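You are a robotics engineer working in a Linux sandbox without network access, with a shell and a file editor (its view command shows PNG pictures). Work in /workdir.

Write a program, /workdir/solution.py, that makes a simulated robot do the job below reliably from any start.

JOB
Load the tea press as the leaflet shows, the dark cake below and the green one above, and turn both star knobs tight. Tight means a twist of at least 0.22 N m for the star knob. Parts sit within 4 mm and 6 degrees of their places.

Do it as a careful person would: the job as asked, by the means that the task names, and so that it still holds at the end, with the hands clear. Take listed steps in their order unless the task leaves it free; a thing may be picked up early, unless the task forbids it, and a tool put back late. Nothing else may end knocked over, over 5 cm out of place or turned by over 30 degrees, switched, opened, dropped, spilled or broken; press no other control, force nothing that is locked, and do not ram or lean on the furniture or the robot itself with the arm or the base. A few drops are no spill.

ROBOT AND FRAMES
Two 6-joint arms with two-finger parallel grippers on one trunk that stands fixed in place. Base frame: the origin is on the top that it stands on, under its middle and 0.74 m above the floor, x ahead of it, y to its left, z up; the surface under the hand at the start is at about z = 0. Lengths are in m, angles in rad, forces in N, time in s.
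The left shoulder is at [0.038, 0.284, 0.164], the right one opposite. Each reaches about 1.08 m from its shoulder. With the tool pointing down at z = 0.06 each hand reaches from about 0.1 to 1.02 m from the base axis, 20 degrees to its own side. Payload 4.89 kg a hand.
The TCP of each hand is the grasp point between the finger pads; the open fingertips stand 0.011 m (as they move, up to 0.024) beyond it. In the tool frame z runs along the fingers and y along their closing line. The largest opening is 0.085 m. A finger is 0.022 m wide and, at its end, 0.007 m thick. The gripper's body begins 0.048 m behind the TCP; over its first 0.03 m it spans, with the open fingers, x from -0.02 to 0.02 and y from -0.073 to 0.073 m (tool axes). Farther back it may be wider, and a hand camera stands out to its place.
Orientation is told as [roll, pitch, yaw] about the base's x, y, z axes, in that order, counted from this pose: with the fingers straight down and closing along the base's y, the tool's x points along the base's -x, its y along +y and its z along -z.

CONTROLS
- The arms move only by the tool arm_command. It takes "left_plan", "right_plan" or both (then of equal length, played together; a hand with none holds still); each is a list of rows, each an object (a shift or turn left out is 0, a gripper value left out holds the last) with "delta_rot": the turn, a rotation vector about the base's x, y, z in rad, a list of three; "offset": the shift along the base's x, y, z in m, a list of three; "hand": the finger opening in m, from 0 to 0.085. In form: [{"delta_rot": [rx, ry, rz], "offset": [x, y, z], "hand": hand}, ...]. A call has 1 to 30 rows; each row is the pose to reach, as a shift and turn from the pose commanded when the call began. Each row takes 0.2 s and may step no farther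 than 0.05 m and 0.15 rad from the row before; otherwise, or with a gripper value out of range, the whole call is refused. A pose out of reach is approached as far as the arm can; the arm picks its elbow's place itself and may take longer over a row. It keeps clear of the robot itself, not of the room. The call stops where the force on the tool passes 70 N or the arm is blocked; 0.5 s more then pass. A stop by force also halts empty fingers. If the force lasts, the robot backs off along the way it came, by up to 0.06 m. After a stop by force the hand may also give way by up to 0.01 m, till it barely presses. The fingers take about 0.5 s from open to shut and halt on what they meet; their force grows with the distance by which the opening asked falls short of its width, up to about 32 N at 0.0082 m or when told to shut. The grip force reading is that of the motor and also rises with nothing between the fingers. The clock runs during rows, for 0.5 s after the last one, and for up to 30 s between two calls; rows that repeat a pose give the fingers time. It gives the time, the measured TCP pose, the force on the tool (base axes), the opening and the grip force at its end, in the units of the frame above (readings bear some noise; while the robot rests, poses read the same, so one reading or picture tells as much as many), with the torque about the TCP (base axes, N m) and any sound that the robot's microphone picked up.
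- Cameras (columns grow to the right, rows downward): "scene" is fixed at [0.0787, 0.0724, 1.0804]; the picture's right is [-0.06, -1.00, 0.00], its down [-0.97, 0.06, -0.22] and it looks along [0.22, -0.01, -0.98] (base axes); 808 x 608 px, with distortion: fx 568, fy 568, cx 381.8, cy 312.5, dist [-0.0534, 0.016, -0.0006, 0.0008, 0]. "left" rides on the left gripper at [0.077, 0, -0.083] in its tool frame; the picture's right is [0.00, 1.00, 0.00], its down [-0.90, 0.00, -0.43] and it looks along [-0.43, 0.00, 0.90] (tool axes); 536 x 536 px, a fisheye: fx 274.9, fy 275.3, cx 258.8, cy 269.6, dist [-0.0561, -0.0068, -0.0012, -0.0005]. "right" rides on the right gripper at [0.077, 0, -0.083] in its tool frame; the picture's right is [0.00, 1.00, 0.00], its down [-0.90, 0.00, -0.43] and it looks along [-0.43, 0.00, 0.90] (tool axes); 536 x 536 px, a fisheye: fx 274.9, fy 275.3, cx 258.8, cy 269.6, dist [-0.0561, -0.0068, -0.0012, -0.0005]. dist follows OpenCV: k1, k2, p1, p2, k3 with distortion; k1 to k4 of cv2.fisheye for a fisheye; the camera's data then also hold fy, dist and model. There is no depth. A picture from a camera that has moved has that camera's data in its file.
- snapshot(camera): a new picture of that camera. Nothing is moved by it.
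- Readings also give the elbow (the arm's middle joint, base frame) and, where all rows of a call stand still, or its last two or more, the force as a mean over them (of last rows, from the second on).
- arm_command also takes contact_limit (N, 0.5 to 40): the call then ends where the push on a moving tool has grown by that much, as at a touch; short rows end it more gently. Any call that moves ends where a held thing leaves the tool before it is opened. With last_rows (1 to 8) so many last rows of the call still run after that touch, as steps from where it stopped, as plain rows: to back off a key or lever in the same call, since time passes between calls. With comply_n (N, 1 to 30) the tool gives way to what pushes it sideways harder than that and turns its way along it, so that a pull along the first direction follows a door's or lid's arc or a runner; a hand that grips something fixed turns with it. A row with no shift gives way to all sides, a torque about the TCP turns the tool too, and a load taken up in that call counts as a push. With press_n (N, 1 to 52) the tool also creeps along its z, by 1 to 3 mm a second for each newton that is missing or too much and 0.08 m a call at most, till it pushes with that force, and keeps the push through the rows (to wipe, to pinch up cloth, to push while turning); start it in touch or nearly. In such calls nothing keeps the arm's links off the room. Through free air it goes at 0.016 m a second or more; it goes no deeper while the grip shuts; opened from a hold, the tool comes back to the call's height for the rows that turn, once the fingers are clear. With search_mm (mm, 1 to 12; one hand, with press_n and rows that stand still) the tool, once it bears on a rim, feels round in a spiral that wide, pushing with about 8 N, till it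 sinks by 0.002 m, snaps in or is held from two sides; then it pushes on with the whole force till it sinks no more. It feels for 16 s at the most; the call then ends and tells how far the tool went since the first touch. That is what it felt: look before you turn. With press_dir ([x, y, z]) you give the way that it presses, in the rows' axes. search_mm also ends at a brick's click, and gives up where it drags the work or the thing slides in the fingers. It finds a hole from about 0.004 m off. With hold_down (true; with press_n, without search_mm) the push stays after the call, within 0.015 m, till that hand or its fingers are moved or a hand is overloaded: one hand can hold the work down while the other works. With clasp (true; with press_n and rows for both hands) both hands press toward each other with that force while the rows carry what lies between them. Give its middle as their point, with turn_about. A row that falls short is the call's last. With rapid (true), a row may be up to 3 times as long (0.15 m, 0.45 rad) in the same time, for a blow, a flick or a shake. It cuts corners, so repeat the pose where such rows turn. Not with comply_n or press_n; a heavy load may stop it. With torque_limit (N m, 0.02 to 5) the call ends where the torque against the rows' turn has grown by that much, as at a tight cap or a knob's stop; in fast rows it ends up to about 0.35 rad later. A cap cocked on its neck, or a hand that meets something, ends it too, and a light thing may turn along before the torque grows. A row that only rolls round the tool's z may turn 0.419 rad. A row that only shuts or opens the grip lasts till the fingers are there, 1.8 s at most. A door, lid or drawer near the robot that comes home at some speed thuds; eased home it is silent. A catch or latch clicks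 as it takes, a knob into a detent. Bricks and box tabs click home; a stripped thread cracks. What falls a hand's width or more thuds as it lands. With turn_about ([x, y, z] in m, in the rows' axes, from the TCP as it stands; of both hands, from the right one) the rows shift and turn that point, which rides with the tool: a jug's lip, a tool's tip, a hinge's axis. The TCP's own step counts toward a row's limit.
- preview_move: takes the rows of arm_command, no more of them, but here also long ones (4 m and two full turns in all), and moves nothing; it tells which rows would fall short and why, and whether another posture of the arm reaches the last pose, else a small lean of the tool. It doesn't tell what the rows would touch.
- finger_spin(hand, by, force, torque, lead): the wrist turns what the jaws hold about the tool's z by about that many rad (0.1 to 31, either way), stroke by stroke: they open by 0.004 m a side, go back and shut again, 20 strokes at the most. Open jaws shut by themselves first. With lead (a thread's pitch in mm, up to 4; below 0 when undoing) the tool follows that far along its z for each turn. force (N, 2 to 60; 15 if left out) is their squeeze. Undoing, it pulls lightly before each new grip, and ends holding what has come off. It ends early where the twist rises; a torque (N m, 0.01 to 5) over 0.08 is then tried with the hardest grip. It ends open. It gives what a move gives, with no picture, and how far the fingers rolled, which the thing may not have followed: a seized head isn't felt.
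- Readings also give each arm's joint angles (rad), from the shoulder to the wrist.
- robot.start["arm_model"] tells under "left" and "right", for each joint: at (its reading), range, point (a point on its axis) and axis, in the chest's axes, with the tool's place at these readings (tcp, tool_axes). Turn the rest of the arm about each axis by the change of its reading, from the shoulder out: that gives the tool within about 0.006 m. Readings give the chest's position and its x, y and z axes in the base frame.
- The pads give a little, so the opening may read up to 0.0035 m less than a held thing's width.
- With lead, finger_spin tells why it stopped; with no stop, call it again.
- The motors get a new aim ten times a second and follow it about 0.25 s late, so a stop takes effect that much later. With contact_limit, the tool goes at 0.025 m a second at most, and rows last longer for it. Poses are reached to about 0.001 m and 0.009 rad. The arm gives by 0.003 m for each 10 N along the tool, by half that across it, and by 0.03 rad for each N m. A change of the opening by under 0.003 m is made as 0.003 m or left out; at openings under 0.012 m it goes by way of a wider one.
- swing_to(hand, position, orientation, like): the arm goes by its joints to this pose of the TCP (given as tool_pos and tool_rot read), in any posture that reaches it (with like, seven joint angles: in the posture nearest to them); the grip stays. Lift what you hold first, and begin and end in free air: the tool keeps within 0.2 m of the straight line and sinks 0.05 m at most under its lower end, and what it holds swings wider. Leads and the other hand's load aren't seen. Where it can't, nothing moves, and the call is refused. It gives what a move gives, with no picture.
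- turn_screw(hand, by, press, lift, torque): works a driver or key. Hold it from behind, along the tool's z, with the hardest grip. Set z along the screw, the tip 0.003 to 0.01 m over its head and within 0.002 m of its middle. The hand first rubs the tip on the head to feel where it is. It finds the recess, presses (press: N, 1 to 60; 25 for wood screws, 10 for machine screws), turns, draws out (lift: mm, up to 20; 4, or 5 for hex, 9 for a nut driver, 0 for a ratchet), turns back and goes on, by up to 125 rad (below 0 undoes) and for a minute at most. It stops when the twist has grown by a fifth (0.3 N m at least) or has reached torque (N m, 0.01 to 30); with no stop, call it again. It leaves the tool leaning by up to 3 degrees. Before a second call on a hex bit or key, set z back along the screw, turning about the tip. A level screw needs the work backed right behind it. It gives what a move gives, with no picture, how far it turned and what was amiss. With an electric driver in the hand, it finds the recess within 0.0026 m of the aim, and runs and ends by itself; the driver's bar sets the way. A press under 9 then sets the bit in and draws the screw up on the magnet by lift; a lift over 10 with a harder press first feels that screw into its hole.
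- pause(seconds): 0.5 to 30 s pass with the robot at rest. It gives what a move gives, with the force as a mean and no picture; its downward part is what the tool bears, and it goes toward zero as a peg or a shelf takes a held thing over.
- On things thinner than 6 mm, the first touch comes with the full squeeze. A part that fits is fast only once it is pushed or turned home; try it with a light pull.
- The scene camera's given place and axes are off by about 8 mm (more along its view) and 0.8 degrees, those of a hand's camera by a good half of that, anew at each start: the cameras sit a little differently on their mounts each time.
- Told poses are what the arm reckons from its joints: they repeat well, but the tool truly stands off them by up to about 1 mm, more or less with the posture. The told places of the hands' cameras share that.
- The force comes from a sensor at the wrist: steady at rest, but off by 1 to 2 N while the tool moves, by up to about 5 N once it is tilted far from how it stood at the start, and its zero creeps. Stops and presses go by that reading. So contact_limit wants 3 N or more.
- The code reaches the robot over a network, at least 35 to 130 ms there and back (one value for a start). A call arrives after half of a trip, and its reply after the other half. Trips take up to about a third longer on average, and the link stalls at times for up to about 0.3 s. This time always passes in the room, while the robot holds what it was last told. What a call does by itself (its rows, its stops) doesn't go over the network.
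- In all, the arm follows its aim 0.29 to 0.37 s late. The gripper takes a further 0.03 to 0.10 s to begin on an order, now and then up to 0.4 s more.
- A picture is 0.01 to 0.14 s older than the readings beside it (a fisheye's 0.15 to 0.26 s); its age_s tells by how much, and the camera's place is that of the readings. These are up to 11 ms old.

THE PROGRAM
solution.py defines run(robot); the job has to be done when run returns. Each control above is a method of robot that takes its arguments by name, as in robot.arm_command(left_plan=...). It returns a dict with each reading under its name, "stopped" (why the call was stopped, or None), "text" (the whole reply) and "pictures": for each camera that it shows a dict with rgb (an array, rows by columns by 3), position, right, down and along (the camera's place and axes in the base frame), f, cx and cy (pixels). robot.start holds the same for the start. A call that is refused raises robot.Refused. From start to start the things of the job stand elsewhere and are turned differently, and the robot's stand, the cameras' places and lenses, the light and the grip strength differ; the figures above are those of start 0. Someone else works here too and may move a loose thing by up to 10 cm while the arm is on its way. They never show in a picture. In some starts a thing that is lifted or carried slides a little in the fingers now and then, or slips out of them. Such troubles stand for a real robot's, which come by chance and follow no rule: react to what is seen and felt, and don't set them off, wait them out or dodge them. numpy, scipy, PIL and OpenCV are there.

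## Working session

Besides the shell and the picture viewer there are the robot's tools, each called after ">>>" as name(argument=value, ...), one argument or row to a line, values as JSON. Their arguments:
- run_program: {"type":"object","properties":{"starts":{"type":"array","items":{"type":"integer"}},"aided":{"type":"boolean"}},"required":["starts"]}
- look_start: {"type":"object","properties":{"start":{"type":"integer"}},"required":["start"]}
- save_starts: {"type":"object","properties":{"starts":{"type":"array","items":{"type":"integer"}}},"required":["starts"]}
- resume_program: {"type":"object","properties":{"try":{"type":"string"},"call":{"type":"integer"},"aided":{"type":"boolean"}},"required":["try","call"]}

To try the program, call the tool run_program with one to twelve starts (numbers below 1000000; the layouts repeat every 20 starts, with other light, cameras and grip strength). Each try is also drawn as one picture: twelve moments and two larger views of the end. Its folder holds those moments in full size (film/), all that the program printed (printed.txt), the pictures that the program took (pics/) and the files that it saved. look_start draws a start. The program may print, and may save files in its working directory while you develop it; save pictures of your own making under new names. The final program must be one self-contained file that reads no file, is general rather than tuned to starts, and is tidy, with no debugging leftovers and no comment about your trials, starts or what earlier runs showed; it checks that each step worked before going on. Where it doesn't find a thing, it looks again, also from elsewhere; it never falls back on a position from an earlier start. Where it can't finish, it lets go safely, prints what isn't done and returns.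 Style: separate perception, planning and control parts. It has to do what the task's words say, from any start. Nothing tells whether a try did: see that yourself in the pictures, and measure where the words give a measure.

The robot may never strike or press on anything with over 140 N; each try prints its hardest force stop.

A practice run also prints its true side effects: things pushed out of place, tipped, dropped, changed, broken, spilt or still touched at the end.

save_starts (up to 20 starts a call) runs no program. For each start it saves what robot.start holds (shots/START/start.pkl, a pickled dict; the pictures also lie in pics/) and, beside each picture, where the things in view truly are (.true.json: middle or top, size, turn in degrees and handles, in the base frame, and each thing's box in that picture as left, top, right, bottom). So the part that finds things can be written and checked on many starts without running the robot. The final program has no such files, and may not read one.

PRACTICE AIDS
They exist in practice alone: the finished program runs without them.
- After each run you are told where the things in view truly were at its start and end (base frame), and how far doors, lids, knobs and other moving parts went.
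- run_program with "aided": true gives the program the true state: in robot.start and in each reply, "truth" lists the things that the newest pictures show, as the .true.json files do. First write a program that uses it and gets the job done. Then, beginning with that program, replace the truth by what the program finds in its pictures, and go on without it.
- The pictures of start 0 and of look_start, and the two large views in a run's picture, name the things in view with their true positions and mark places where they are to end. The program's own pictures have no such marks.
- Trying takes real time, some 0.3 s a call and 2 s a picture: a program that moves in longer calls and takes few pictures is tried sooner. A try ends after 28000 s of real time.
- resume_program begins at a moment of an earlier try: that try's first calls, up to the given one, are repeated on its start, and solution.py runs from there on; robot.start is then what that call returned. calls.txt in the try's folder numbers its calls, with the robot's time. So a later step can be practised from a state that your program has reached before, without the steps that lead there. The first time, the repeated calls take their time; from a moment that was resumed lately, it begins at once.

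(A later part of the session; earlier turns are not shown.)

```bash
cd /workdir; ls; wc -l src/*.py; cat mk.sh; ls dev; ls runs | tail -30; nproc
```

```text
dev
mk.sh
pics
runs
shots
solution.py
src
start0
   235 src/a_things.py
   533 src/b_perception.py
   363 src/c_planning.py
   165 src/d_control.py
   543 src/e_job.py
  1839 src/prod.py
  3678 total
#!/bin/sh
cat src/a_things.py src/b_perception.py src/c_planning.py src/d_control.py src/e_job.py > src/prod.py
if [ "$1" = final ]; then grep -v '^ *self\.report(' src/prod.py > solution.py; else cat src/prod.py dev/harness.py $2 $3 > solution.py; fi
python3 -m pyflakes src/prod.py 2>/dev/null; python3 -c "import ast;ast.parse(open('solution.py').read())"
a.png
b.png
bench.pkl
bench.py
bench_show.py
cal.pkl
cal2.pkl
calib_geo.py
cam.py
drop.py
e1.py
e2.py
ed.py
eng.py
ev.py
explib.py
harness.py
hunts.py
lib.py
lib0.py
rough.py
sheet.py
sheet0.png
sheet1.png
sheet2.png
sheet3.png
sheet4.png
sheet_all.py
short.py
src_v1
t1.py
t10.py
t11.py
t12.py
t13.py
t14.py
t15.py
t16.py
t17.py
t18.py
t19.py
t2.py
t3.py
t4.py
t5.py
t6.py
t7.py
t8.py
t9.py
020_start0
020_start1
020_start10
020_start11
020_start12
020_start13
020_start3
020_start5
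020_start6
020_start7
020_start8
020_start9
021_start0
021_start10
021_start12
021_start14
021_start15
021_start16
021_start17
021_start18
021_start19
021_start5
022_start33
022_start35
022_start36
022_start37
022_start40
022_start41
022_start42
022_start45
2
```

```bash
cd /workdir; cat src/a_things.py src/b_perception.py
```

```text
"""Load the tea press as its leaflet shows and turn both star knobs tight.

The file has five parts: the things of the job, perception, planning, control,
and the job itself.  Lengths are in m, angles in rad, forces in N.

A pose is an array (x, y, z, yaw, pitch, spin): a turn about z, then about the
new y, then about the new z.  The pose of a part is that of the middle of its
foot.  In a hand's frame x points away from its camera, y along the closing
line and z up the gripper.
"""

import copy
from collections import namedtuple
from dataclasses import dataclass
from functools import partial
from itertools import islice

import cv2
import numpy as np
from scipy.optimize import least_squares
from scipy.spatial.transform import Rotation

X, Y, Z, YAW, PITCH, SPIN = range(6)
UP = np.array([0.0, 0.0, 1.0])


class Failure(Exception):
    """A step of the job could not be done."""


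def pose_of(x=0.0, y=0.0, z=0.0, yaw=0.0, pitch=0.0, spin=0.0):
    return np.array([x, y, z, yaw, pitch, spin], float)


def axes_of(poses):
    """The rotation matrix of a pose, or those of a stack of poses."""
    return Rotation.from_euler("ZYZ", np.asarray(poses)[..., 3:]).as_matrix()


def to_outer(poses, points):
    """Points given in the frame of a pose (or of several), in the frame around it."""
    return points @ np.swapaxes(axes_of(poses), -1, -2) + np.asarray(poses)[..., None, :3]


def to_inner(pose, points):
    return (points - pose[:3]) @ axes_of(pose)


def pose_from(position, axes):
    """The pose with this place and these axes."""
    yaw = direction_of(axes[:, Z])
    pitch = np.arccos(np.clip(axes[Z, Z], -1, 1))
    return pose_of(*position, yaw, pitch, direction_of(axes[:, X] @ axes_of(pose_of(yaw=yaw, pitch=pitch))))


def pose_within(frame, pose):
    """A pose, told in the frame of another."""
    return pose_from(to_inner(frame, pose[:3]), axes_of(frame).T @ axes_of(pose))


def heading(angle):
    return np.array([np.cos(angle), np.sin(angle)])


def direction_of(vector):
    return np.arctan2(vector[Y], vector[X])


def wrap(angle, period=2 * np.pi):
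    return (angle + period / 2) % period - period / 2


def gap(a, b):
    """The level distance between two places."""
    return float(np.hypot(a[0] - b[0], a[1] - b[1]))


# ---------------------------------------------------------------------------
# The things of the job
# ---------------------------------------------------------------------------

# An edge is a row (point, level normal, slope, change).  A camera sees it while it
# lies behind the edge by less than slope times its height above it.  The change,
# where it is known, is that of red, green and blue along the normal.
TOP, FOOT = 1e3, 0.0
ANY_CHANGE = (0.0, 0.0, 0.0)


def round_edge(radius, z, slope=TOP, centre=(0.0, 0.0), count=48, wave=0.0, change=ANY_CHANGE):
    """A level circle; with a wave, a rosette of six lobes; with a negative radius, facing inward."""
    angle = np.arange(count) * 2 * np.pi / count
    reach = radius * (1 + wave * np.cos(6 * angle))
    normal = angle + np.arctan(6 * radius * wave * np.sin(6 * angle) / reach)
    flat = np.zeros(count)
    return np.column_stack([reach[:, None] * heading(angle).T + centre, flat + z,
                            heading(normal).T, flat, flat + slope, np.tile(change, (count, 1))])


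def box_edge(half_x, half_y, z, slope=TOP, counts=(20, 8), change=ANY_CHANGE):
    """A level rectangle without its corners."""
    rows = []
    for side in (-1, 1):
        rows += [(t * half_x, side * half_y, z, 0, side, 0, slope, *change)
                 for t in np.linspace(-0.9, 0.9, counts[0])]
        rows += [(side * half_x, t * half_y, z, side, 0, 0, slope, *change)
                 for t in np.linspace(-0.8, 0.8, counts[1])]
    return np.array(rows, float)


# A colour is a tint and how much that varies.  A tint is told against the table's: log brightness,
# warmth (red against blue) and rosiness (both against green), which the light hardly changes.
Colour = namedtuple("Colour", "tint blur")
TABLE = Colour((0.0, 0.0, 0.0), (0.5, 0.12, 0.04))
TEAL = Colour((-0.1, -0.56, -0.20), (0.6, 0.18, 0.10))
BRASS = Colour((0.4, 0.75, -0.74), (0.6, 0.32, 0.24))
STEEL = Colour((0.5, -0.40, 0.025), (0.35, 0.14, 0.05))
BROWN = Colour((-0.35, -0.05, 0.09), (0.3, 0.13, 0.035))
GREEN = Colour((0.05, -0.13, -0.52), (0.4, 0.15, 0.13))
BEECH = Colour((0.6, 0.04, -0.13), (0.28, 0.13, 0.06))
RED = Colour((0.1, 0.15, 0.25), (0.4, 0.17, 0.07))
BLACK = Colour((-0.4, -0.46, 0.045), (0.4, 0.14, 0.045))

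# A drum is a slice of a part between two heights and two distances from its spine.
Drum = namedtuple("Drum", "inner outer bottom top colour")


@dataclass(frozen=True, eq=False)
class Kind:
    """What a part is like."""
    name: str
    length: float
    width: float        # across the jaws
    tip: float          # how high above its foot the fingertips take it
    face: tuple         # inner and outer half width of its top face
    drums: tuple        # from the foot up
    edges: np.ndarray   # those that show while it stands upright
    sided: bool = False     # whether its top differs from its foot

    @property
    def height(self):
        return self.drums[-1].top

    @property
    def colour(self):
        return self.drums[-1].colour

    @property
    def waist(self):
        """The height of the middle of its widest drum."""
        drum = max(self.drums, key=lambda drum: (drum.outer, drum.top - drum.bottom))
        return (drum.bottom + drum.top) / 2

    def off_spine(self, points):
        """How far points of its own frame are from its axis, or from the middle line of a long part."""
        if self.length < 2 * self.width:
            return np.hypot(points[..., X], points[..., Y])
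        return np.maximum(np.abs(points[..., X]) - (self.length - self.width) / 2, np.abs(points[..., Y]))


ROD_OFFSET, ROD_RADIUS, ROD_TOP = 0.065, 0.005, 0.150
PLATE_HALF, PLATE_TOP = (0.100, 0.055), 0.016
BOSS_RADIUS, BOSS_TOP = 0.0229, 0.024
SCREW_PLACE, SCREW_RADIUS, SCREW_TOP = (0.086, 0.040), 0.00515, 0.0192
THREAD_PITCH = 0.0015
LEAFLET_HALF, LEAFLET_TOP, LEAFLET_LEAN, LEAFLET_DEPTH = 0.21, 0.265, 0.15, 0.195

RING = Kind("mould ring", 0.058, 0.058, 0.010, (0.025, 0.029), (Drum(0.025, 0.029, 0, 0.030, STEEL),),
            np.vstack([round_edge(0.029, 0.030), round_edge(0.025, 0.030)]))
DARK_CAKE = Kind("dark tea cake", 0.0465, 0.0465, 0.006, (0.0, 0.021), (Drum(0, 0.023, 0, 0.017, BROWN),),
                 np.vstack([round_edge(-0.0232, 0.015, FOOT, change=(1.5, -3.3, 1.3)),
                            round_edge(0.0232, 0.002, FOOT, change=(-1.5, 3.3, -1.3))]))
GREEN_CAKE = Kind("green tea cake", 0.0465, 0.0465, 0.006, (0.0, 0.021), (Drum(0, 0.023, 0, 0.017, GREEN),),
                  np.vstack([round_edge(0.0232, 0.0155), round_edge(0.0232, 0.0015, FOOT)]))
PLUNGER = Kind("plunger", 0.058, 0.058, 0.0075, (0.0, 0.0235),
               (Drum(0, 0.0235, 0, 0.008, BEECH), Drum(0, 0.029, 0.008, 0.016, BEECH),
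                Drum(0, 0.0235, 0.016, 0.024, BEECH)),
               np.vstack([round_edge(0.0235, 0.0222), round_edge(0.029, 0.016, 0.7), round_edge(0.029, 0.008, FOOT)]))
CAP = Kind("pressure cap", 0.058, 0.058, 0.004, (0.0, 0.024),
           (Drum(0.025, 0.029, 0, 0.006, BRASS), Drum(0, 0.029, 0.006, 0.017, BRASS),
            Drum(0, 0.024, 0.017, 0.022, BRASS)),
           np.vstack([round_edge(0.024, 0.022), round_edge(0.029, 0.017, 1.0), round_edge(0.029, 0.0, FOOT)]),
           sided=True)
BAR = Kind("yoke bar", 0.180, 0.034, 0.004, (0.0, 0.017), (Drum(0, 0.017, 0, 0.018, RED),),
           np.vstack([box_edge(0.090, 0.017, 0.018), box_edge(0.090, 0.017, 0.0, FOOT)]
                     + [round_edge(0.0065, 0.018, centre=(side * ROD_OFFSET, 0), count=16) for side in (-1, 1)]))
KNOB = Kind("star knob", 0.041, 0.040, 0.006, (0.005, 0.018),
            (Drum(0.0045, 0.0105, 0, 0.011, BRASS), Drum(0.0045, 0.019, 0.011, 0.024, BLACK)),
            np.vstack([round_edge(0.0187, 0.0235, wave=0.09, count=60),
                       round_edge(0.0187, 0.011, FOOT, wave=0.09, count=60),
                       round_edge(0.0047, 0.024, wave=0.09, count=24)]),
            sided=True)
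CAKES = (DARK_CAKE, GREEN_CAKE)
KINDS = (RING, DARK_CAKE, GREEN_CAKE, PLUNGER, CAP, BAR, KNOB)


@dataclass(eq=False)
class Part:
    """A part as it was last seen."""
    kind: Kind
    pose: np.ndarray
    trust: float = 1.0

    @property
    def middle(self):
        return to_outer(self.pose, self.kind.waist * UP[None])[0]

    @property
    def hull(self):
        """Points on the outer rims of its drums."""
        kind = self.kind
        rims = np.vstack([round_edge(drum.outer, z, count=18)[:, :3]
                          for drum in kind.drums for z in (drum.bottom, drum.top)])
        rims[:, X] += np.sign(rims[:, X]) * (kind.length - kind.width) / 2
        return to_outer(self.pose, rims)

    @property
    def upright(self):
        """Whether it stands the right way up on the bare table."""
        return not self.pose[Z] and not self.pose[PITCH]


# A layer is a step of the leaflet: a part, and the heights of its foot where it
# begins to enter what lies below and where it ends.
Layer = namedtuple("Layer", "kind entry seat")
LAYERS = (
    Layer(RING, 0.024, 0.016),
    Layer(DARK_CAKE, 0.046, 0.024),
    Layer(PLUNGER, 0.046, 0.041),
    Layer(RING, 0.065, 0.057),
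    Layer(GREEN_CAKE, 0.087, 0.065),
    Layer(PLUNGER, 0.087, 0.082),
    Layer(CAP, 0.106, 0.100),
    Layer(BAR, ROD_TOP, 0.122),
)
BAR_TOP = LAYERS[-1].seat + BAR.height


# ---------------------------------------------------------------------------
# Perception
# ---------------------------------------------------------------------------

WORK_AREA = ((-0.10, 0.80), (-0.62, 0.62))


class View:
    """A picture together with the place of its camera."""

    def __init__(self, picture, correction=np.zeros(6), table=None):
        self.lens = picture
        self.rgb = np.asarray(picture["rgb"], np.float32)
        self.smooth = cv2.GaussianBlur(self.rgb, (0, 0), 2.0)
        axes = np.array([picture[key] for key in ("right", "down", "along")], float).T
        self.told = np.array(picture["position"], float), Rotation.from_matrix(axes).as_matrix()
        self.correct(correction)
        self.slopes = {}
        self.table = self.table_colour() if table is None else table

    def correct(self, correction):
        """Shift and turn the camera, in its own axes, off its told place."""
        position, axes = self.told
        self.position = position + axes @ correction[:3]
        self.axes = axes @ Rotation.from_rotvec(correction[3:]).as_matrix()

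    def inside(self, position, axes):
        """The same view, told in another frame."""
        other = copy.copy(self)
        other.position, other.axes = (self.position - position) @ axes, axes.T @ self.axes
        return other

    def project(self, points, precision=np.float32):
        lens, k = self.lens, self.lens["dist"]
        x, y, z = np.moveaxis((points - self.position) @ self.axes, -1, 0)
        radius = np.hypot(x, y) + 1e-12
        angle = np.arctan2(radius, z)
        if lens["model"] == "fisheye":
            t = np.minimum(angle, 1.5) ** 2
            scale = angle * (1 + t * (k[0] + t * (k[1] + t * (k[2] + t * k[3])))) / radius
        else:
            tangent = np.tan(np.minimum(angle, 1.2))
            t = np.minimum(tangent, 1.2) ** 2
            scale = tangent * (1 + t * (k[0] + t * (k[1] + t * k[4]))) / radius
        return np.stack([lens["cx"] + lens["f"] * x * scale,
                         lens["cy"] + lens["fy"] * y * scale], -1).astype(precision)

    def shows(self, points, border=2):
        pixels, size = self.project(points), np.array(self.rgb.shape[1::-1])
        return np.all((pixels > border) & (pixels < size - 1 - border), -1)

    def colours(self, points):
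        return sample(self.rgb, self.project(points))

    def table_colour(self):
        """The commonest colour of the work area: the white balance of this camera."""
        grid = level_grid((0.05, 0.45), (-0.45, 0.45), 0.0, 0.01)
        colours = self.colours(grid)[self.shows(grid)]
        warm = colours[(colours[:, 0] > 1.15 * colours[:, 2]) & (colours[:, 0] > 30)]
        return np.median(warm if len(warm) > 100 else self.rgb.reshape(-1, 3), 0)

    def tints(self, points):
        return self.tints_of(self.colours(points))

    def tints_of(self, colours):
        red, green, blue = np.moveaxis(np.log((colours + 3) / (self.table + 3)), -1, 0)
        return np.stack([(red + green + blue) / 3, red - blue, red + blue - 2 * green], -1)

    def slope(self, blur):
        """The picture's colour gradient along its columns and its rows."""
        if blur not in self.slopes:
            smooth = cv2.GaussianBlur(self.rgb, (0, 0), blur)
            self.slopes[blur] = [cv2.Sobel(smooth, -1, *order, scale=blur / 8)
                                 for order in ((1, 0), (0, 1))]
        return self.slopes[blur]


def sample(image, pixels):
    return cv2.remap(image, pixels[..., 0], pixels[..., 1], cv2.INTER_LINEAR)


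def level_grid(x_range, y_range, z, step):
    x, y = np.meshgrid(np.arange(*x_range, step), np.arange(*y_range, step), indexing="ij")
    return np.stack([x, y, np.full_like(x, z)], -1)


def area_round(place, reach):
    return np.add.outer(place[:2], (-reach, reach))


def likeness(tints, colour, lenience=1.0):
    """How much tints are like a colour, from 0 to 1; lenience widens the range of brightness."""
    off = (tints - colour.tint) / colour.blur / (lenience, 1, 1)
    return np.exp(-0.5 * np.sum(off ** 2, -1)).astype(np.float32)


def peaks(score, count, floor, spacing):
    """The indices of the best places of a map, no two of them close together."""
    score, found = score.copy(), []
    while len(found) < count and score.max() > floor:
        row, column = np.unravel_index(score.argmax(), score.shape)
        found.append((row, column))
        cv2.circle(score, (int(column), int(row)), spacing, floor, -1)
    return found


# -- Fitting a known outline to a picture

def edge_strength(view, points, tangents, blur, change=np.zeros(3)):
    """How much the picture changes across edges: in the given way, or in any way more than along them."""
    pixels = view.project(points)
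    along = view.project(points + 1e-3 * tangents) - pixels
    along /= np.linalg.norm(along, axis=-1, keepdims=True) + 1e-9
    by_column, by_row = (sample(slope, pixels) for slope in view.slope(blur))
    across = by_row * along[..., :1] - by_column * along[..., 1:]
    length = by_column * along[..., :1] + by_row * along[..., 1:]
    excess = np.linalg.norm(across, axis=-1) - np.linalg.norm(length, axis=-1)
    if change.any():
        percent = 100 * across / (sample(view.smooth, pixels) + 10)
        excess = np.where(change.any(-1), np.sum(percent * change, -1), excess)
    return excess.clip(0)


def visible_edges(view, edges, pose):
    sight = to_inner(pose, view.position) - edges[:, :3]
< truncated lines 363-502 >
...ppend(((tints.min(-1) > 0.3) & (tints[..., 2] > tints[..., 0])).astype(np.float32))
    pose, spans = pose_of(0.5), np.array([0.3, 0.4, 0, 0.6, 0, 0])
    for count, margin in ((21, 0.025), (9, 0.012), (9, 0.006), (9, 0.004)):
        axes = [np.linspace(-span, span, count) if span else [0.0] for span in spans]
        poses = pose + np.stack(np.meshgrid(*axes), -1).reshape(-1, 6)
        score = 0
        for view, paper in zip(views, papers):
            inner, outer = (sample(paper, view.project(to_outer(poses, rim @ size + side * margin * inward)))
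                            for side in (1, -1))
            score = score + np.mean(inner * (1 - outer), 1)
        pose, spans = poses[score.argmax()], spans * 3 / (count - 1)
    return pose if score.max() > 0.4 else None


# -- Loose parts

def face_masks(kind, yaw, step):
    """The top face of a part on a small map, and what lies round it."""
    half = step * np.ceil((kind.length / 2 + 0.02) / step)
    patch = to_inner(pose_of(yaw=yaw), level_grid((-half, half + step / 2), (-half, half + step / 2), 0.0, step))
    off = kind.off_spine(patch)
    inner, outer = kind.face
    around = (off > kind.width / 2 + 0.008) & (off < kind.width / 2 + 0.018)
    return (off >= inner) & (off <= outer), around | (off < inner - 0.005)


def spot_parts(view, area, floor):
    """Places whose colour and size suit a part that stands at the height floor."""
    step, level = 0.002, floor + 0.02
    grid = level_grid(*area, level, step)
    sight = grid - view.position
    valid = view.shows(grid) & (np.hypot(sight[..., 0], sight[..., 1]) < -1.6 * sight[..., 2])
    tints = view.tints(grid).astype(np.float32)
    table = valid * likeness(tints, TABLE)
    shade = [cv2.GaussianBlur(cv2.resize(image, None, fx=0.25, fy=0.25, interpolation=cv2.INTER_AREA), (0, 0), 5)
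             for image in (table * tints[..., 0], table + 1e-3)]
    tints[..., 0] -= cv2.resize(shade[0] / shade[1], tints.shape[1::-1])
    for kind in KINDS:
        smooth = tints if kind is RING else cv2.GaussianBlur(tints, (0, 0), 1.5)
        like = likeness(smooth, kind.colour) * valid
        yaws = np.radians(np.arange(0, 180, 7.5)) if kind is BAR else [0.0]
        scores = np.array([average(like, face) - average(like, around)
                           for face, around in (face_masks(kind, yaw, step) for yaw in yaws)])
        for cell in peaks(scores.max(0), 5, 0.15, int(0.6 * kind.length / step)):
            top = view.position + sight[cell] * (floor + kind.height - view.position[2]) / sight[cell][2]
            yield kind, pose_of(top[0], top[1], floor, yaws[scores[:, cell[0], cell[1]].argmax()])


def colour_match(view, kind, pose, shade=0.0):
    """How well the top face of a part at this pose has the colour of its kind."""
    points = level_grid((-kind.length / 2, kind.length / 2), (-kind.width / 2, kind.width / 2), kind.height, 0.002)
    off = kind.off_spine(points)
    points = points[(off > kind.face[0] + 0.001) & (off < kind.face[1] - 0.001)]
    tint = np.median(view.tints(to_outer(pose, points)[None])[0], 0) - (shade, 0, 0)
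    return float(likeness(tint, kind.colour, 1.5))


def table_round(view, kind, pose):
    """The share of bare table round a part, and the log brightness of that."""
    points = round_edge(kind.width / 2 + 0.02, 0.0)[:, :3]
    points[:, X] += np.sign(points[:, X]) * (kind.length - kind.width) / 2
    tints = view.tints(to_outer(pose, points)[None])[0]
    bare = likeness(tints, TABLE, 2.0) > 0.25
    return bare.mean(), np.median(tints[bare, 0]) if bare.any() else 0.0


def fit_part(view, kind, start, reach):
    """The part of this kind that stands upright within reach of start, with the trust in it."""
    turn = {BAR: 0.1, KNOB: np.pi / 6}.get(kind, 0.0)
    pose, support = fit_outline(view, kind.edges, start, pose_of(reach, reach, yaw=turn))
    bare, shade = (1.0, 0.0) if pose[Z] else table_round(view, kind, pose)
    return Part(kind, pose, support * colour_match(view, kind, pose, shade) ** 0.3 * min(1.0, bare / 0.5))


def find_parts(view, area=WORK_AREA, floor=0.0):
    """All that looks like a part, the most trusted first."""
    parts = [fit_part(view, kind, pose, 0.012) for kind, pose in spot_parts(view, area, floor)]
    return sorted(parts, key=lambda part: -part.trust)


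# -- A part that has fallen and may lie in any way

class Shape:
    """Points on the faces and the edges of a part, told from its middle."""

    def __init__(self, kind):
        self.kind, faces, edges = kind, [], []
        for number, drum in enumerate(kind.drums):
            for off, side in ((drum.outer, 1), (drum.inner, -1))[:1 + bool(drum.inner)]:
                edges += [self.rim(off, z) for z in (drum.bottom, drum.top)]
                for z, span in self.strips(drum.bottom, drum.top):
                    faces += [(*row[:3], *(side * span * row[3:]), number) for row in self.rim(off, z)]
            for off, span in self.strips(drum.inner, drum.outer):
                for z, side in ((drum.bottom, -1), (drum.top, 1)):
                    faces += [(*row[:3], *(side * span * np.linalg.norm(row[3:]) * UP), number)
                              for row in self.rim(off, z)]
        self.faces, self.edges = np.array(faces), np.vstack(edges)

    @staticmethod
    def strips(low, high):
        count = int(np.ceil((high - low) / 0.005))
        return [(low + (k + 0.5) * (high - low) / count, (high - low) / count) for k in range(count)]

    def rim(self, off, z):
        """Points round the spine, each with a normal as long as the stretch that it stands for."""
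        kind = self.kind
        half = (kind.length - kind.width) / 2 + off
        if kind is BAR:
            rows = box_edge(half, off, z - kind.waist, counts=(18, 4))
            return np.column_stack([rows[:, :3], rows[:, 3:6] * (off / 2, half / 9, 0)])
        rows = round_edge(off, z - kind.waist, count=int(8 + 800 * off))
        return np.column_stack([rows[:, :3], rows[:, 3:6] * 2 * np.pi * off / len(rows)])

    def bare(self, rows, sight):
        """Those rows that the part itself does not cover from the direction sight."""
        probes = rows[:, None, :3] + np.arange(0.002, 0.06, 0.002)[:, None] * sight
        off, z = self.kind.off_spine(probes), probes[..., Z] + self.kind.waist
        inside = [(off > drum.inner) & (off < drum.outer) & (z > drum.bottom) & (z < drum.top)
                  for drum in self.kind.drums]
        return rows[~np.any(inside, (0, 2))]


class Hunt:
    """The search for a part of one kind in several views of the same place."""

    def __init__(self, views, kind, distance):
        """distance tells how far points are from all that is known to stand on the table."""
        self.views, self.kind, self.distance = views, kind, distance
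        self.shape = Shape(kind)
        self.maps = [np.dstack([self.odds(view, drum.colour) for drum in kind.drums]) for view in views]

    @staticmethod
    def odds(view, colour):
        """For each pixel, from -1 where it surely has another colour to 1 where it has this one."""
        tints = view.tints_of(cv2.GaussianBlur(view.rgb, (0, 0), 1.2 if colour is BROWN else 0.7))
        like = likeness(tints, colour, 1.5)
        return 2 * like / (like + 0.7 * likeness(tints, TABLE) + 0.05) - 1

    def places(self, area, count):
        """The places within an area where the views agree best on a patch of the right colour."""
        step, radius = 0.005, self.kind.length / 2
        off = np.linalg.norm(level_grid(*[(-radius - 0.02, radius + 0.022)] * 2, 0.0, step), axis=-1)
        grids = np.array([level_grid(*area, z, step) for z in np.arange(0.012, 0.17, 0.012)])
        scores = []
        for grid in grids:
            total, weight = 0, 0.5
            for view, odds in zip(self.views, self.maps):
                sight = grid - view.position
                shown = view.shows(grid) & (np.hypot(sight[..., X], sight[..., Y]) < -1.4 * sight[..., Z])
                like = sample(odds.max(-1), view.project(grid))
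                total = total + shown * (average(like, off < radius) - average(like, off > radius + 0.005))
                weight = weight + shown
            room = self.distance(grid)
            scores.append(total / weight * (room > -0.005) * (np.minimum(room, grid[..., Z]) < 0.035))
        scores = np.array(scores)
        return [grids[(scores[:, row, column].argmax(), row, column)]
                for row, column in peaks(scores.max(0), count, 0.03, int(radius / step))]

    def score(self, middles, turns, blur):
        """How well the views show the part in each of some poses, which are all much like the first."""
        shape, total = self.shape, 0
        for view, odds in zip(self.views, self.maps):
            sights = np.einsum("nij,ni->nj", turns, view.position - middles)
            sights /= np.linalg.norm(sights, axis=1, keepdims=True)
            faces = shape.bare(shape.faces[shape.faces[:, 3:6] @ sights[0] > 0], sights[0])
            like = sample(odds, view.project(faces[:, :3] @ np.swapaxes(turns, 1, 2) + middles[:, None]))
            like = np.atleast_3d(like)[:, np.arange(len(faces)), faces[:, 6].astype(int)]
            total = total + np.sum(like * (sights @ faces[:, 3:6].T).clip(0), 1) / (self.kind.length * self.kind.width)
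            edges = shape.bare(shape.edges, sights[0])
            lengths = np.linalg.norm(edges[:, 3:], axis=1)
            points, tangents = (rows @ np.swapaxes(turns, 1, 2)
                                for rows in (edges[:, :3], np.cross(UP, edges[:, 3:]) / lengths[:, None]))
            strength = np.log1p(edge_strength(view, points + middles[:, None], tangents, blur) / 1.5).clip(0, 1.8)
            total = total + 0.2 * (strength - 0.7) @ lengths / (self.kind.length + self.kind.width)
        points = shape.edges[::2, :3] @ np.swapaxes(turns, 1, 2) + middles[:, None]
        least = np.minimum(self.distance(points), points[..., Z]).min(1)
        return total / len(self.views) - 40 * (np.abs(least) - 0.003).clip(0)

    def climb(self, middle, turn, rounds):
        """Better a pose by drawing new ones like the best; returns its score, its middle and its axes."""
        chance = np.random.default_rng(0)
        spans = np.array([self.kind.length / 6] * 2 + [0.008] + [0.25] * 3)
        changes = chance.normal(size=(200, 6)) * spans
        changes[0] = 0
        for number in range(rounds):
            turns = Rotation.from_rotvec(changes[:, 3:]).as_matrix() @ turn
            scores = self.score(middle + changes[:, :3], turns, (3.0, 2.0, 1.3, 0.8)[min(number // 2, 3)])
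            order = np.argsort(-scores)[:20]
            best = changes[order]
            changes = best[0] + chance.normal(size=(200, 20)) @ (best - best[0]) / np.sqrt(25)
            changes[0] = best[0]
        return scores.max(), middle + best[0, :3], turns[order[0]]

    def find(self, area):
        """The likeliest pose of the part within an area, as a Part, or None."""
        kind = self.kind
        if kind is BAR:
            turns = [(yaw, pitch, roll) for yaw in range(0, 180, 20) for pitch, roll in ((0, 0), (0, 90), (35, 0), (-35, 0))]
            turns = Rotation.from_euler("ZYX", turns, degrees=True).as_matrix()
        else:
            turns = [(yaw, pitch, 0) for pitch in range(0, 181 if kind.sided else 91, 45)
                     for yaw in range(0, 360 if pitch % 180 else 1, 45)]
            turns = Rotation.from_euler("ZYZ", turns, degrees=True).as_matrix()
        fits = sorted((self.climb(place, turn, 2) for place in self.places(area, 2) for turn in turns),
                      key=lambda fit: -fit[0])
        if not fits:
            return None
        score, middle, turn = max((self.climb(middle, turn, 12) for _, middle, turn in fits[:6]), key=lambda fit: fit[0])
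        if turn[Z, Z] < 0 and not kind.sided:
            turn = turn * (1, -1, -1)
        part = Part(kind, pose_from(middle - kind.waist * turn[:, Z], turn), score)
        if self.stands(part):
            part.pose = pose_of(*middle[:2], 0.0, direction_of(turn[:, X]))
        return part

    def stands(self, part):
        """Whether a part is so near to upright on the table that nothing can be holding it up."""
        tilt, height = part.pose[PITCH], part.middle[Z] - part.kind.waist
        if self.distance(part.hull).min() > 0.005:
            return tilt < 0.4 and height < 0.012
        return tilt * part.kind.length < 0.005 and height < 0.004


# -- A part between the jaws; the views and the poses are told in the hand's frame

def fit_grasped_part(view, kind, expected):
    """The part that the jaws have just shut on, while it still stands on the table."""
    slack = pose_of(0.002, 0.0015, spin={BAR: 0.01, KNOB: 0.3}.get(kind, 0.0))
    near, support = fit_outline(view, kind.edges, expected, slack)
    start = scan_outline(view, kind.edges, near, X, np.arange(-kind.length / 3, kind.length / 3, 0.0004))
    far, other = fit_outline(view, kind.edges, start, slack)
    return Part(kind, far, other) if other > support + 0.05 else Part(kind, near, support)


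def face_marks(view, part):
    """The clearest edges of the pattern on a part's top face, to be used like its own edges."""
    kind = part.kind
    points = level_grid((-0.02, 0.02), (-0.02, 0.02), kind.height, 0.001).reshape(-1, 3)
    points = points[np.hypot(points[:, 0], points[:, 1]) < kind.face[1] - 0.002]
    normals = np.column_stack([heading(np.arange(8) * np.pi / 8).T, np.zeros(8)])
    marks = np.array([(*point, *normal, TOP, *ANY_CHANGE) for point in points for normal in normals])
    strength = outline_strength(view, marks, part.pose[None], 0.8).reshape(len(points), -1)
    best = np.argsort(-strength.max(1))[:150]
    return marks[best * len(normals) + strength[best].argmax(1)]


class Grip:
    """How a part looks in the jaws when it is taken, to tell later how far it has slid."""

    def __init__(self, view, part):
        self.kind, self.edges = part.kind, part.kind.edges
        if self.kind in CAKES:
            self.edges = np.vstack([self.edges, face_marks(view, part)])
        self.pose = self.fit(view, part.pose, 0.0015, 0.03)[0]

    def fit(self, view, start, reach, lean):
        turn = {BAR: 0.01, KNOB: 0.1}.get(self.kind, 0.05 * (self.kind in CAKES))
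        return fit_outline(view, self.edges, start, pose_of(reach, 0.001, reach, pitch=lean, spin=turn))

    def slide(self, view):
        """The change of the part's pose since the last look: straight down, unless the picture says otherwise."""
        straight = scan_outline(view, self.edges, self.pose, Z, np.arange(-0.012, 0.002, 0.0002))
        poses = np.array([straight, self.fit(view, straight, 0.008, 0.25)[0]])
        scores = outline_score(view, visible_edges(view, self.edges, straight), poses) * (1.2, 1.0)
        change = poses[scores.argmax()] - self.pose
        self.pose[Z] += change[Z]
        return change
```

```bash
cd /workdir; sed -n 120,275p src/b_perception.py
```

```text
    if change.any():
        percent = 100 * across / (sample(view.smooth, pixels) + 10)
        excess = np.where(change.any(-1), np.sum(percent * change, -1), excess)
    return excess.clip(0)


def visible_edges(view, edges, pose):
    sight = to_inner(pose, view.position) - edges[:, :3]
    facing = np.sum(sight * edges[:, 3:6], 1) + edges[:, 6] * sight[:, 2] > 0
    return edges[facing & view.shows(to_outer(pose, edges[:, :3]))]


def outline_strength(view, edges, poses, blur):
    tangents = np.cross(UP, edges[:, 3:6]) @ np.swapaxes(axes_of(poses), -1, -2)
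    return edge_strength(view, to_outer(poses, edges[:, :3]), tangents, blur, edges[:, 7:])


def outline_score(view, edges, poses, blur=0.8):
    return np.log1p(outline_strength(view, edges, poses, blur) / 1.5).mean(1)


def scan_outline(view, edges, start, axis, shifts):
    """The best of the poses that lie off start along one axis."""
    poses = start + np.outer(shifts, np.eye(6)[axis])
    return poses[outline_score(view, visible_edges(view, edges, start), poses, 1.0).argmax()]


def fit_outline(view, edges, start, spans):
    """The pose, about within spans of start, at which the edges lie best on the picture's.

    Each round draws new poses like the best of the round before.  Also returns
    the share of the edges that the picture shows in the end.
    """
    chance = np.random.default_rng(0)
    free = np.count_nonzero(spans)
    count, kept = 12 * free ** 2, 4 * free
    pose = np.array(start, float)
    poses = pose + chance.uniform(-1, 1, (6 * count, 6)) * spans
    pixel = np.linalg.norm(view.position - pose[:3]) / view.lens["f"]
    spread = np.max(spans[:3]) / pixel / 4
    for _ in range(5 * free):
        seen = visible_edges(view, edges, pose)
        if len(seen) < 0.25 * len(edges):
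            return pose, 0.0
        blur = next((blur for blur in (0.8, 1.3, 2.0) if spread < 1.2 * blur), 3.0)
        poses[0] = pose
        score = outline_score(view, seen, poses, blur)
        best = poses[np.argsort(-score)[:kept]]
        pose = best[0]
        pixels = view.project(to_outer(best, seen[:, :3]))
        spread = np.median(np.linalg.norm(pixels - pixels[0], axis=-1))
        if spread < 0.1:
            break
        poses = pose + chance.normal(size=(count, kept)) @ (best - pose) / np.sqrt(kept)
        poses = poses.clip(start - 1.5 * spans, start + 1.5 * spans)
    return pose, float(np.mean(outline_strength(view, seen, pose[None], 0.8) > 2.0))


# -- The press, which also serves to calibrate the hands' cameras

def find_press(views):
    """The rough pose of the empty press: a teal plate round a yellow boss."""
    step = 0.004
    grid = level_grid(*WORK_AREA, PLATE_TOP, step)
    patch = level_grid((-0.12, 0.122), (-0.12, 0.122), 0.0, step)
    radius = np.linalg.norm(patch, axis=-1)
    best = 0.1, None
    for view in views:
        tints = view.tints(grid)
        teal = likeness(tints, TEAL) * view.shows(grid)
        yellow = average(likeness(tints, BRASS, 1.3), radius < 0.02)
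        for yaw in np.radians(np.arange(0, 180, 10)):
            beyond = np.max(np.abs(to_inner(pose_of(yaw=yaw), patch)[..., :2]) - PLATE_HALF, -1)
            plate = average(teal, (beyond < 0) & (radius > 0.026))
            score = (plate - average(teal, (beyond > 0) & (beyond < 0.015))) * np.sqrt(yellow.clip(0))
            if score.max() > best[0]:
                best = score.max(), pose_of(*grid.reshape(-1, 3)[score.argmax(), :2], yaw=yaw)
    return best[1]


def average(image, mask):
    return cv2.filter2D(image.astype(np.float32), -1, mask.astype(np.float32) / mask.sum(),
                        borderType=cv2.BORDER_CONSTANT)


def press_edges(camera):
    """The edges of the empty press as seen from camera."""
    plate = box_edge(*PLATE_HALF, PLATE_TOP, counts=(24, 14), change=(1.0, -0.5, -0.5))
    plate[np.sum((camera - plate[:, :3]) * plate[:, 3:6], 1) > 0, Z] = 0.0
    screws = [round_edge(SCREW_RADIUS, SCREW_TOP, centre=np.multiply(SCREW_PLACE, corner), count=16,
                         change=(-0.4, -0.3, -0.3)) for corner in ((1, 1), (1, -1), (-1, 1), (-1, -1))]
    return np.vstack([plate, round_edge(BOSS_RADIUS, BOSS_TOP, count=64, change=(-0.5, -0.5, 0.3))] + screws)


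def nearest_edges(view, edges, pose, reach):
    """Where the picture shows each edge within reach pixels, and the edge's normal there."""
    pixels = view.project(to_outer(pose, edges[:, :3]))
    along = view.project(to_outer(pose, edges[:, :3] + 1e-3 * np.cross(UP, edges[:, 3:6]))) - pixels
    normals = along[:, ::-1] * (-1, 1) / np.linalg.norm(along, axis=1, keepdims=True)
    shifts = np.arange(-reach, reach + 0.01, 0.1)
    probes = (pixels[:, None] + shifts[:, None] * normals[:, None]).astype(np.float32)
    change = sum(np.sum(sample(slope, probes) * edges[:, None, 7:], -1) * normals[:, axis, None]
                 for axis, slope in enumerate(view.slope(0.8)))
    smooth = cv2.GaussianBlur(change, (0, 0), 5.0, sigmaY=0.01)
    return pixels + shifts[smooth.argmax(1), None] * normals, normals


def calibrate(views, press, correction):
    """Fit the pose of the press and the mounting error of the camera that took the views.

    Also returns the median misfit in pixels.
    """
    free = [X, Y, YAW]
    press, guess = press.copy(), np.r_[press[free], correction]
    models = [press_edges(to_inner(press, view.position)) for view in views]

    def adopt(values):
        press[free] = values[:3]
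        for view in views:
            view.correct(values[3:])

    def misfit(values):
        adopt(values)
        rows = [np.sum((view.project(to_outer(press, edges[:, :3]), float) - pixels) * normals, 1)
                for view, edges, (pixels, normals) in zip(views, models, found)]
        return np.concatenate(rows + [values[3:6] / 0.01, values[6:] / 0.02])

    for reach in (18, 12, 7, 4, 2, 2):
        adopt(guess)
        found = [nearest_edges(view, edges, press, reach) for view, edges in zip(views, models)]
        guess = least_squares(misfit, guess, loss="cauchy", f_scale=reach / 5, x_scale=1e-3, max_nfev=12).x
    error = float(np.median(np.abs(misfit(guess))))
    return press, guess[3:], error


# -- The leaflet on its stand

def find_leaflet(views):
    """The pose of the leaflet: the middle of its foot line, with x pointing behind it."""
    rim = np.array([(a, b) for a in np.linspace(-1, 1, 9) for b in (0, 1)]
                   + [(a, b) for a in (-1, 1) for b in np.linspace(0.1, 0.9, 6)])
    size = np.array([[0, LEAFLET_HALF, 0], [LEAFLET_LEAN, 0, LEAFLET_TOP]])
    inward = np.where(np.abs(rim - (0, 0.5)) == (1, 0.5), np.sign((0, 0.5) - rim), 0)
    inward = inward @ (size / np.linalg.norm(size, axis=1, keepdims=True))
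    papers = []
    for view in views:
        tints = np.log((view.rgb + 3) / (view.table + 3))
        papers.append(((tints.min(-1) > 0.3) & (tints[..., 2] > tints[..., 0])).astype(np.float32))
    pose, spans = pose_of(0.5), np.array([0.3, 0.4, 0, 0.6, 0, 0])
    for count, margin in ((21, 0.025), (9, 0.012), (9, 0.006), (9, 0.004)):
        axes = [np.linspace(-span, span, count) if span else [0.0] for span in spans]
        poses = pose + np.stack(np.meshgrid(*axes), -1).reshape(-1, 6)
        score = 0
        for view, paper in zip(views, papers):
            inner, outer = (sample(paper, view.project(to_outer(poses, rim @ size + side * margin * inward)))
                            for side in (1, -1))
```

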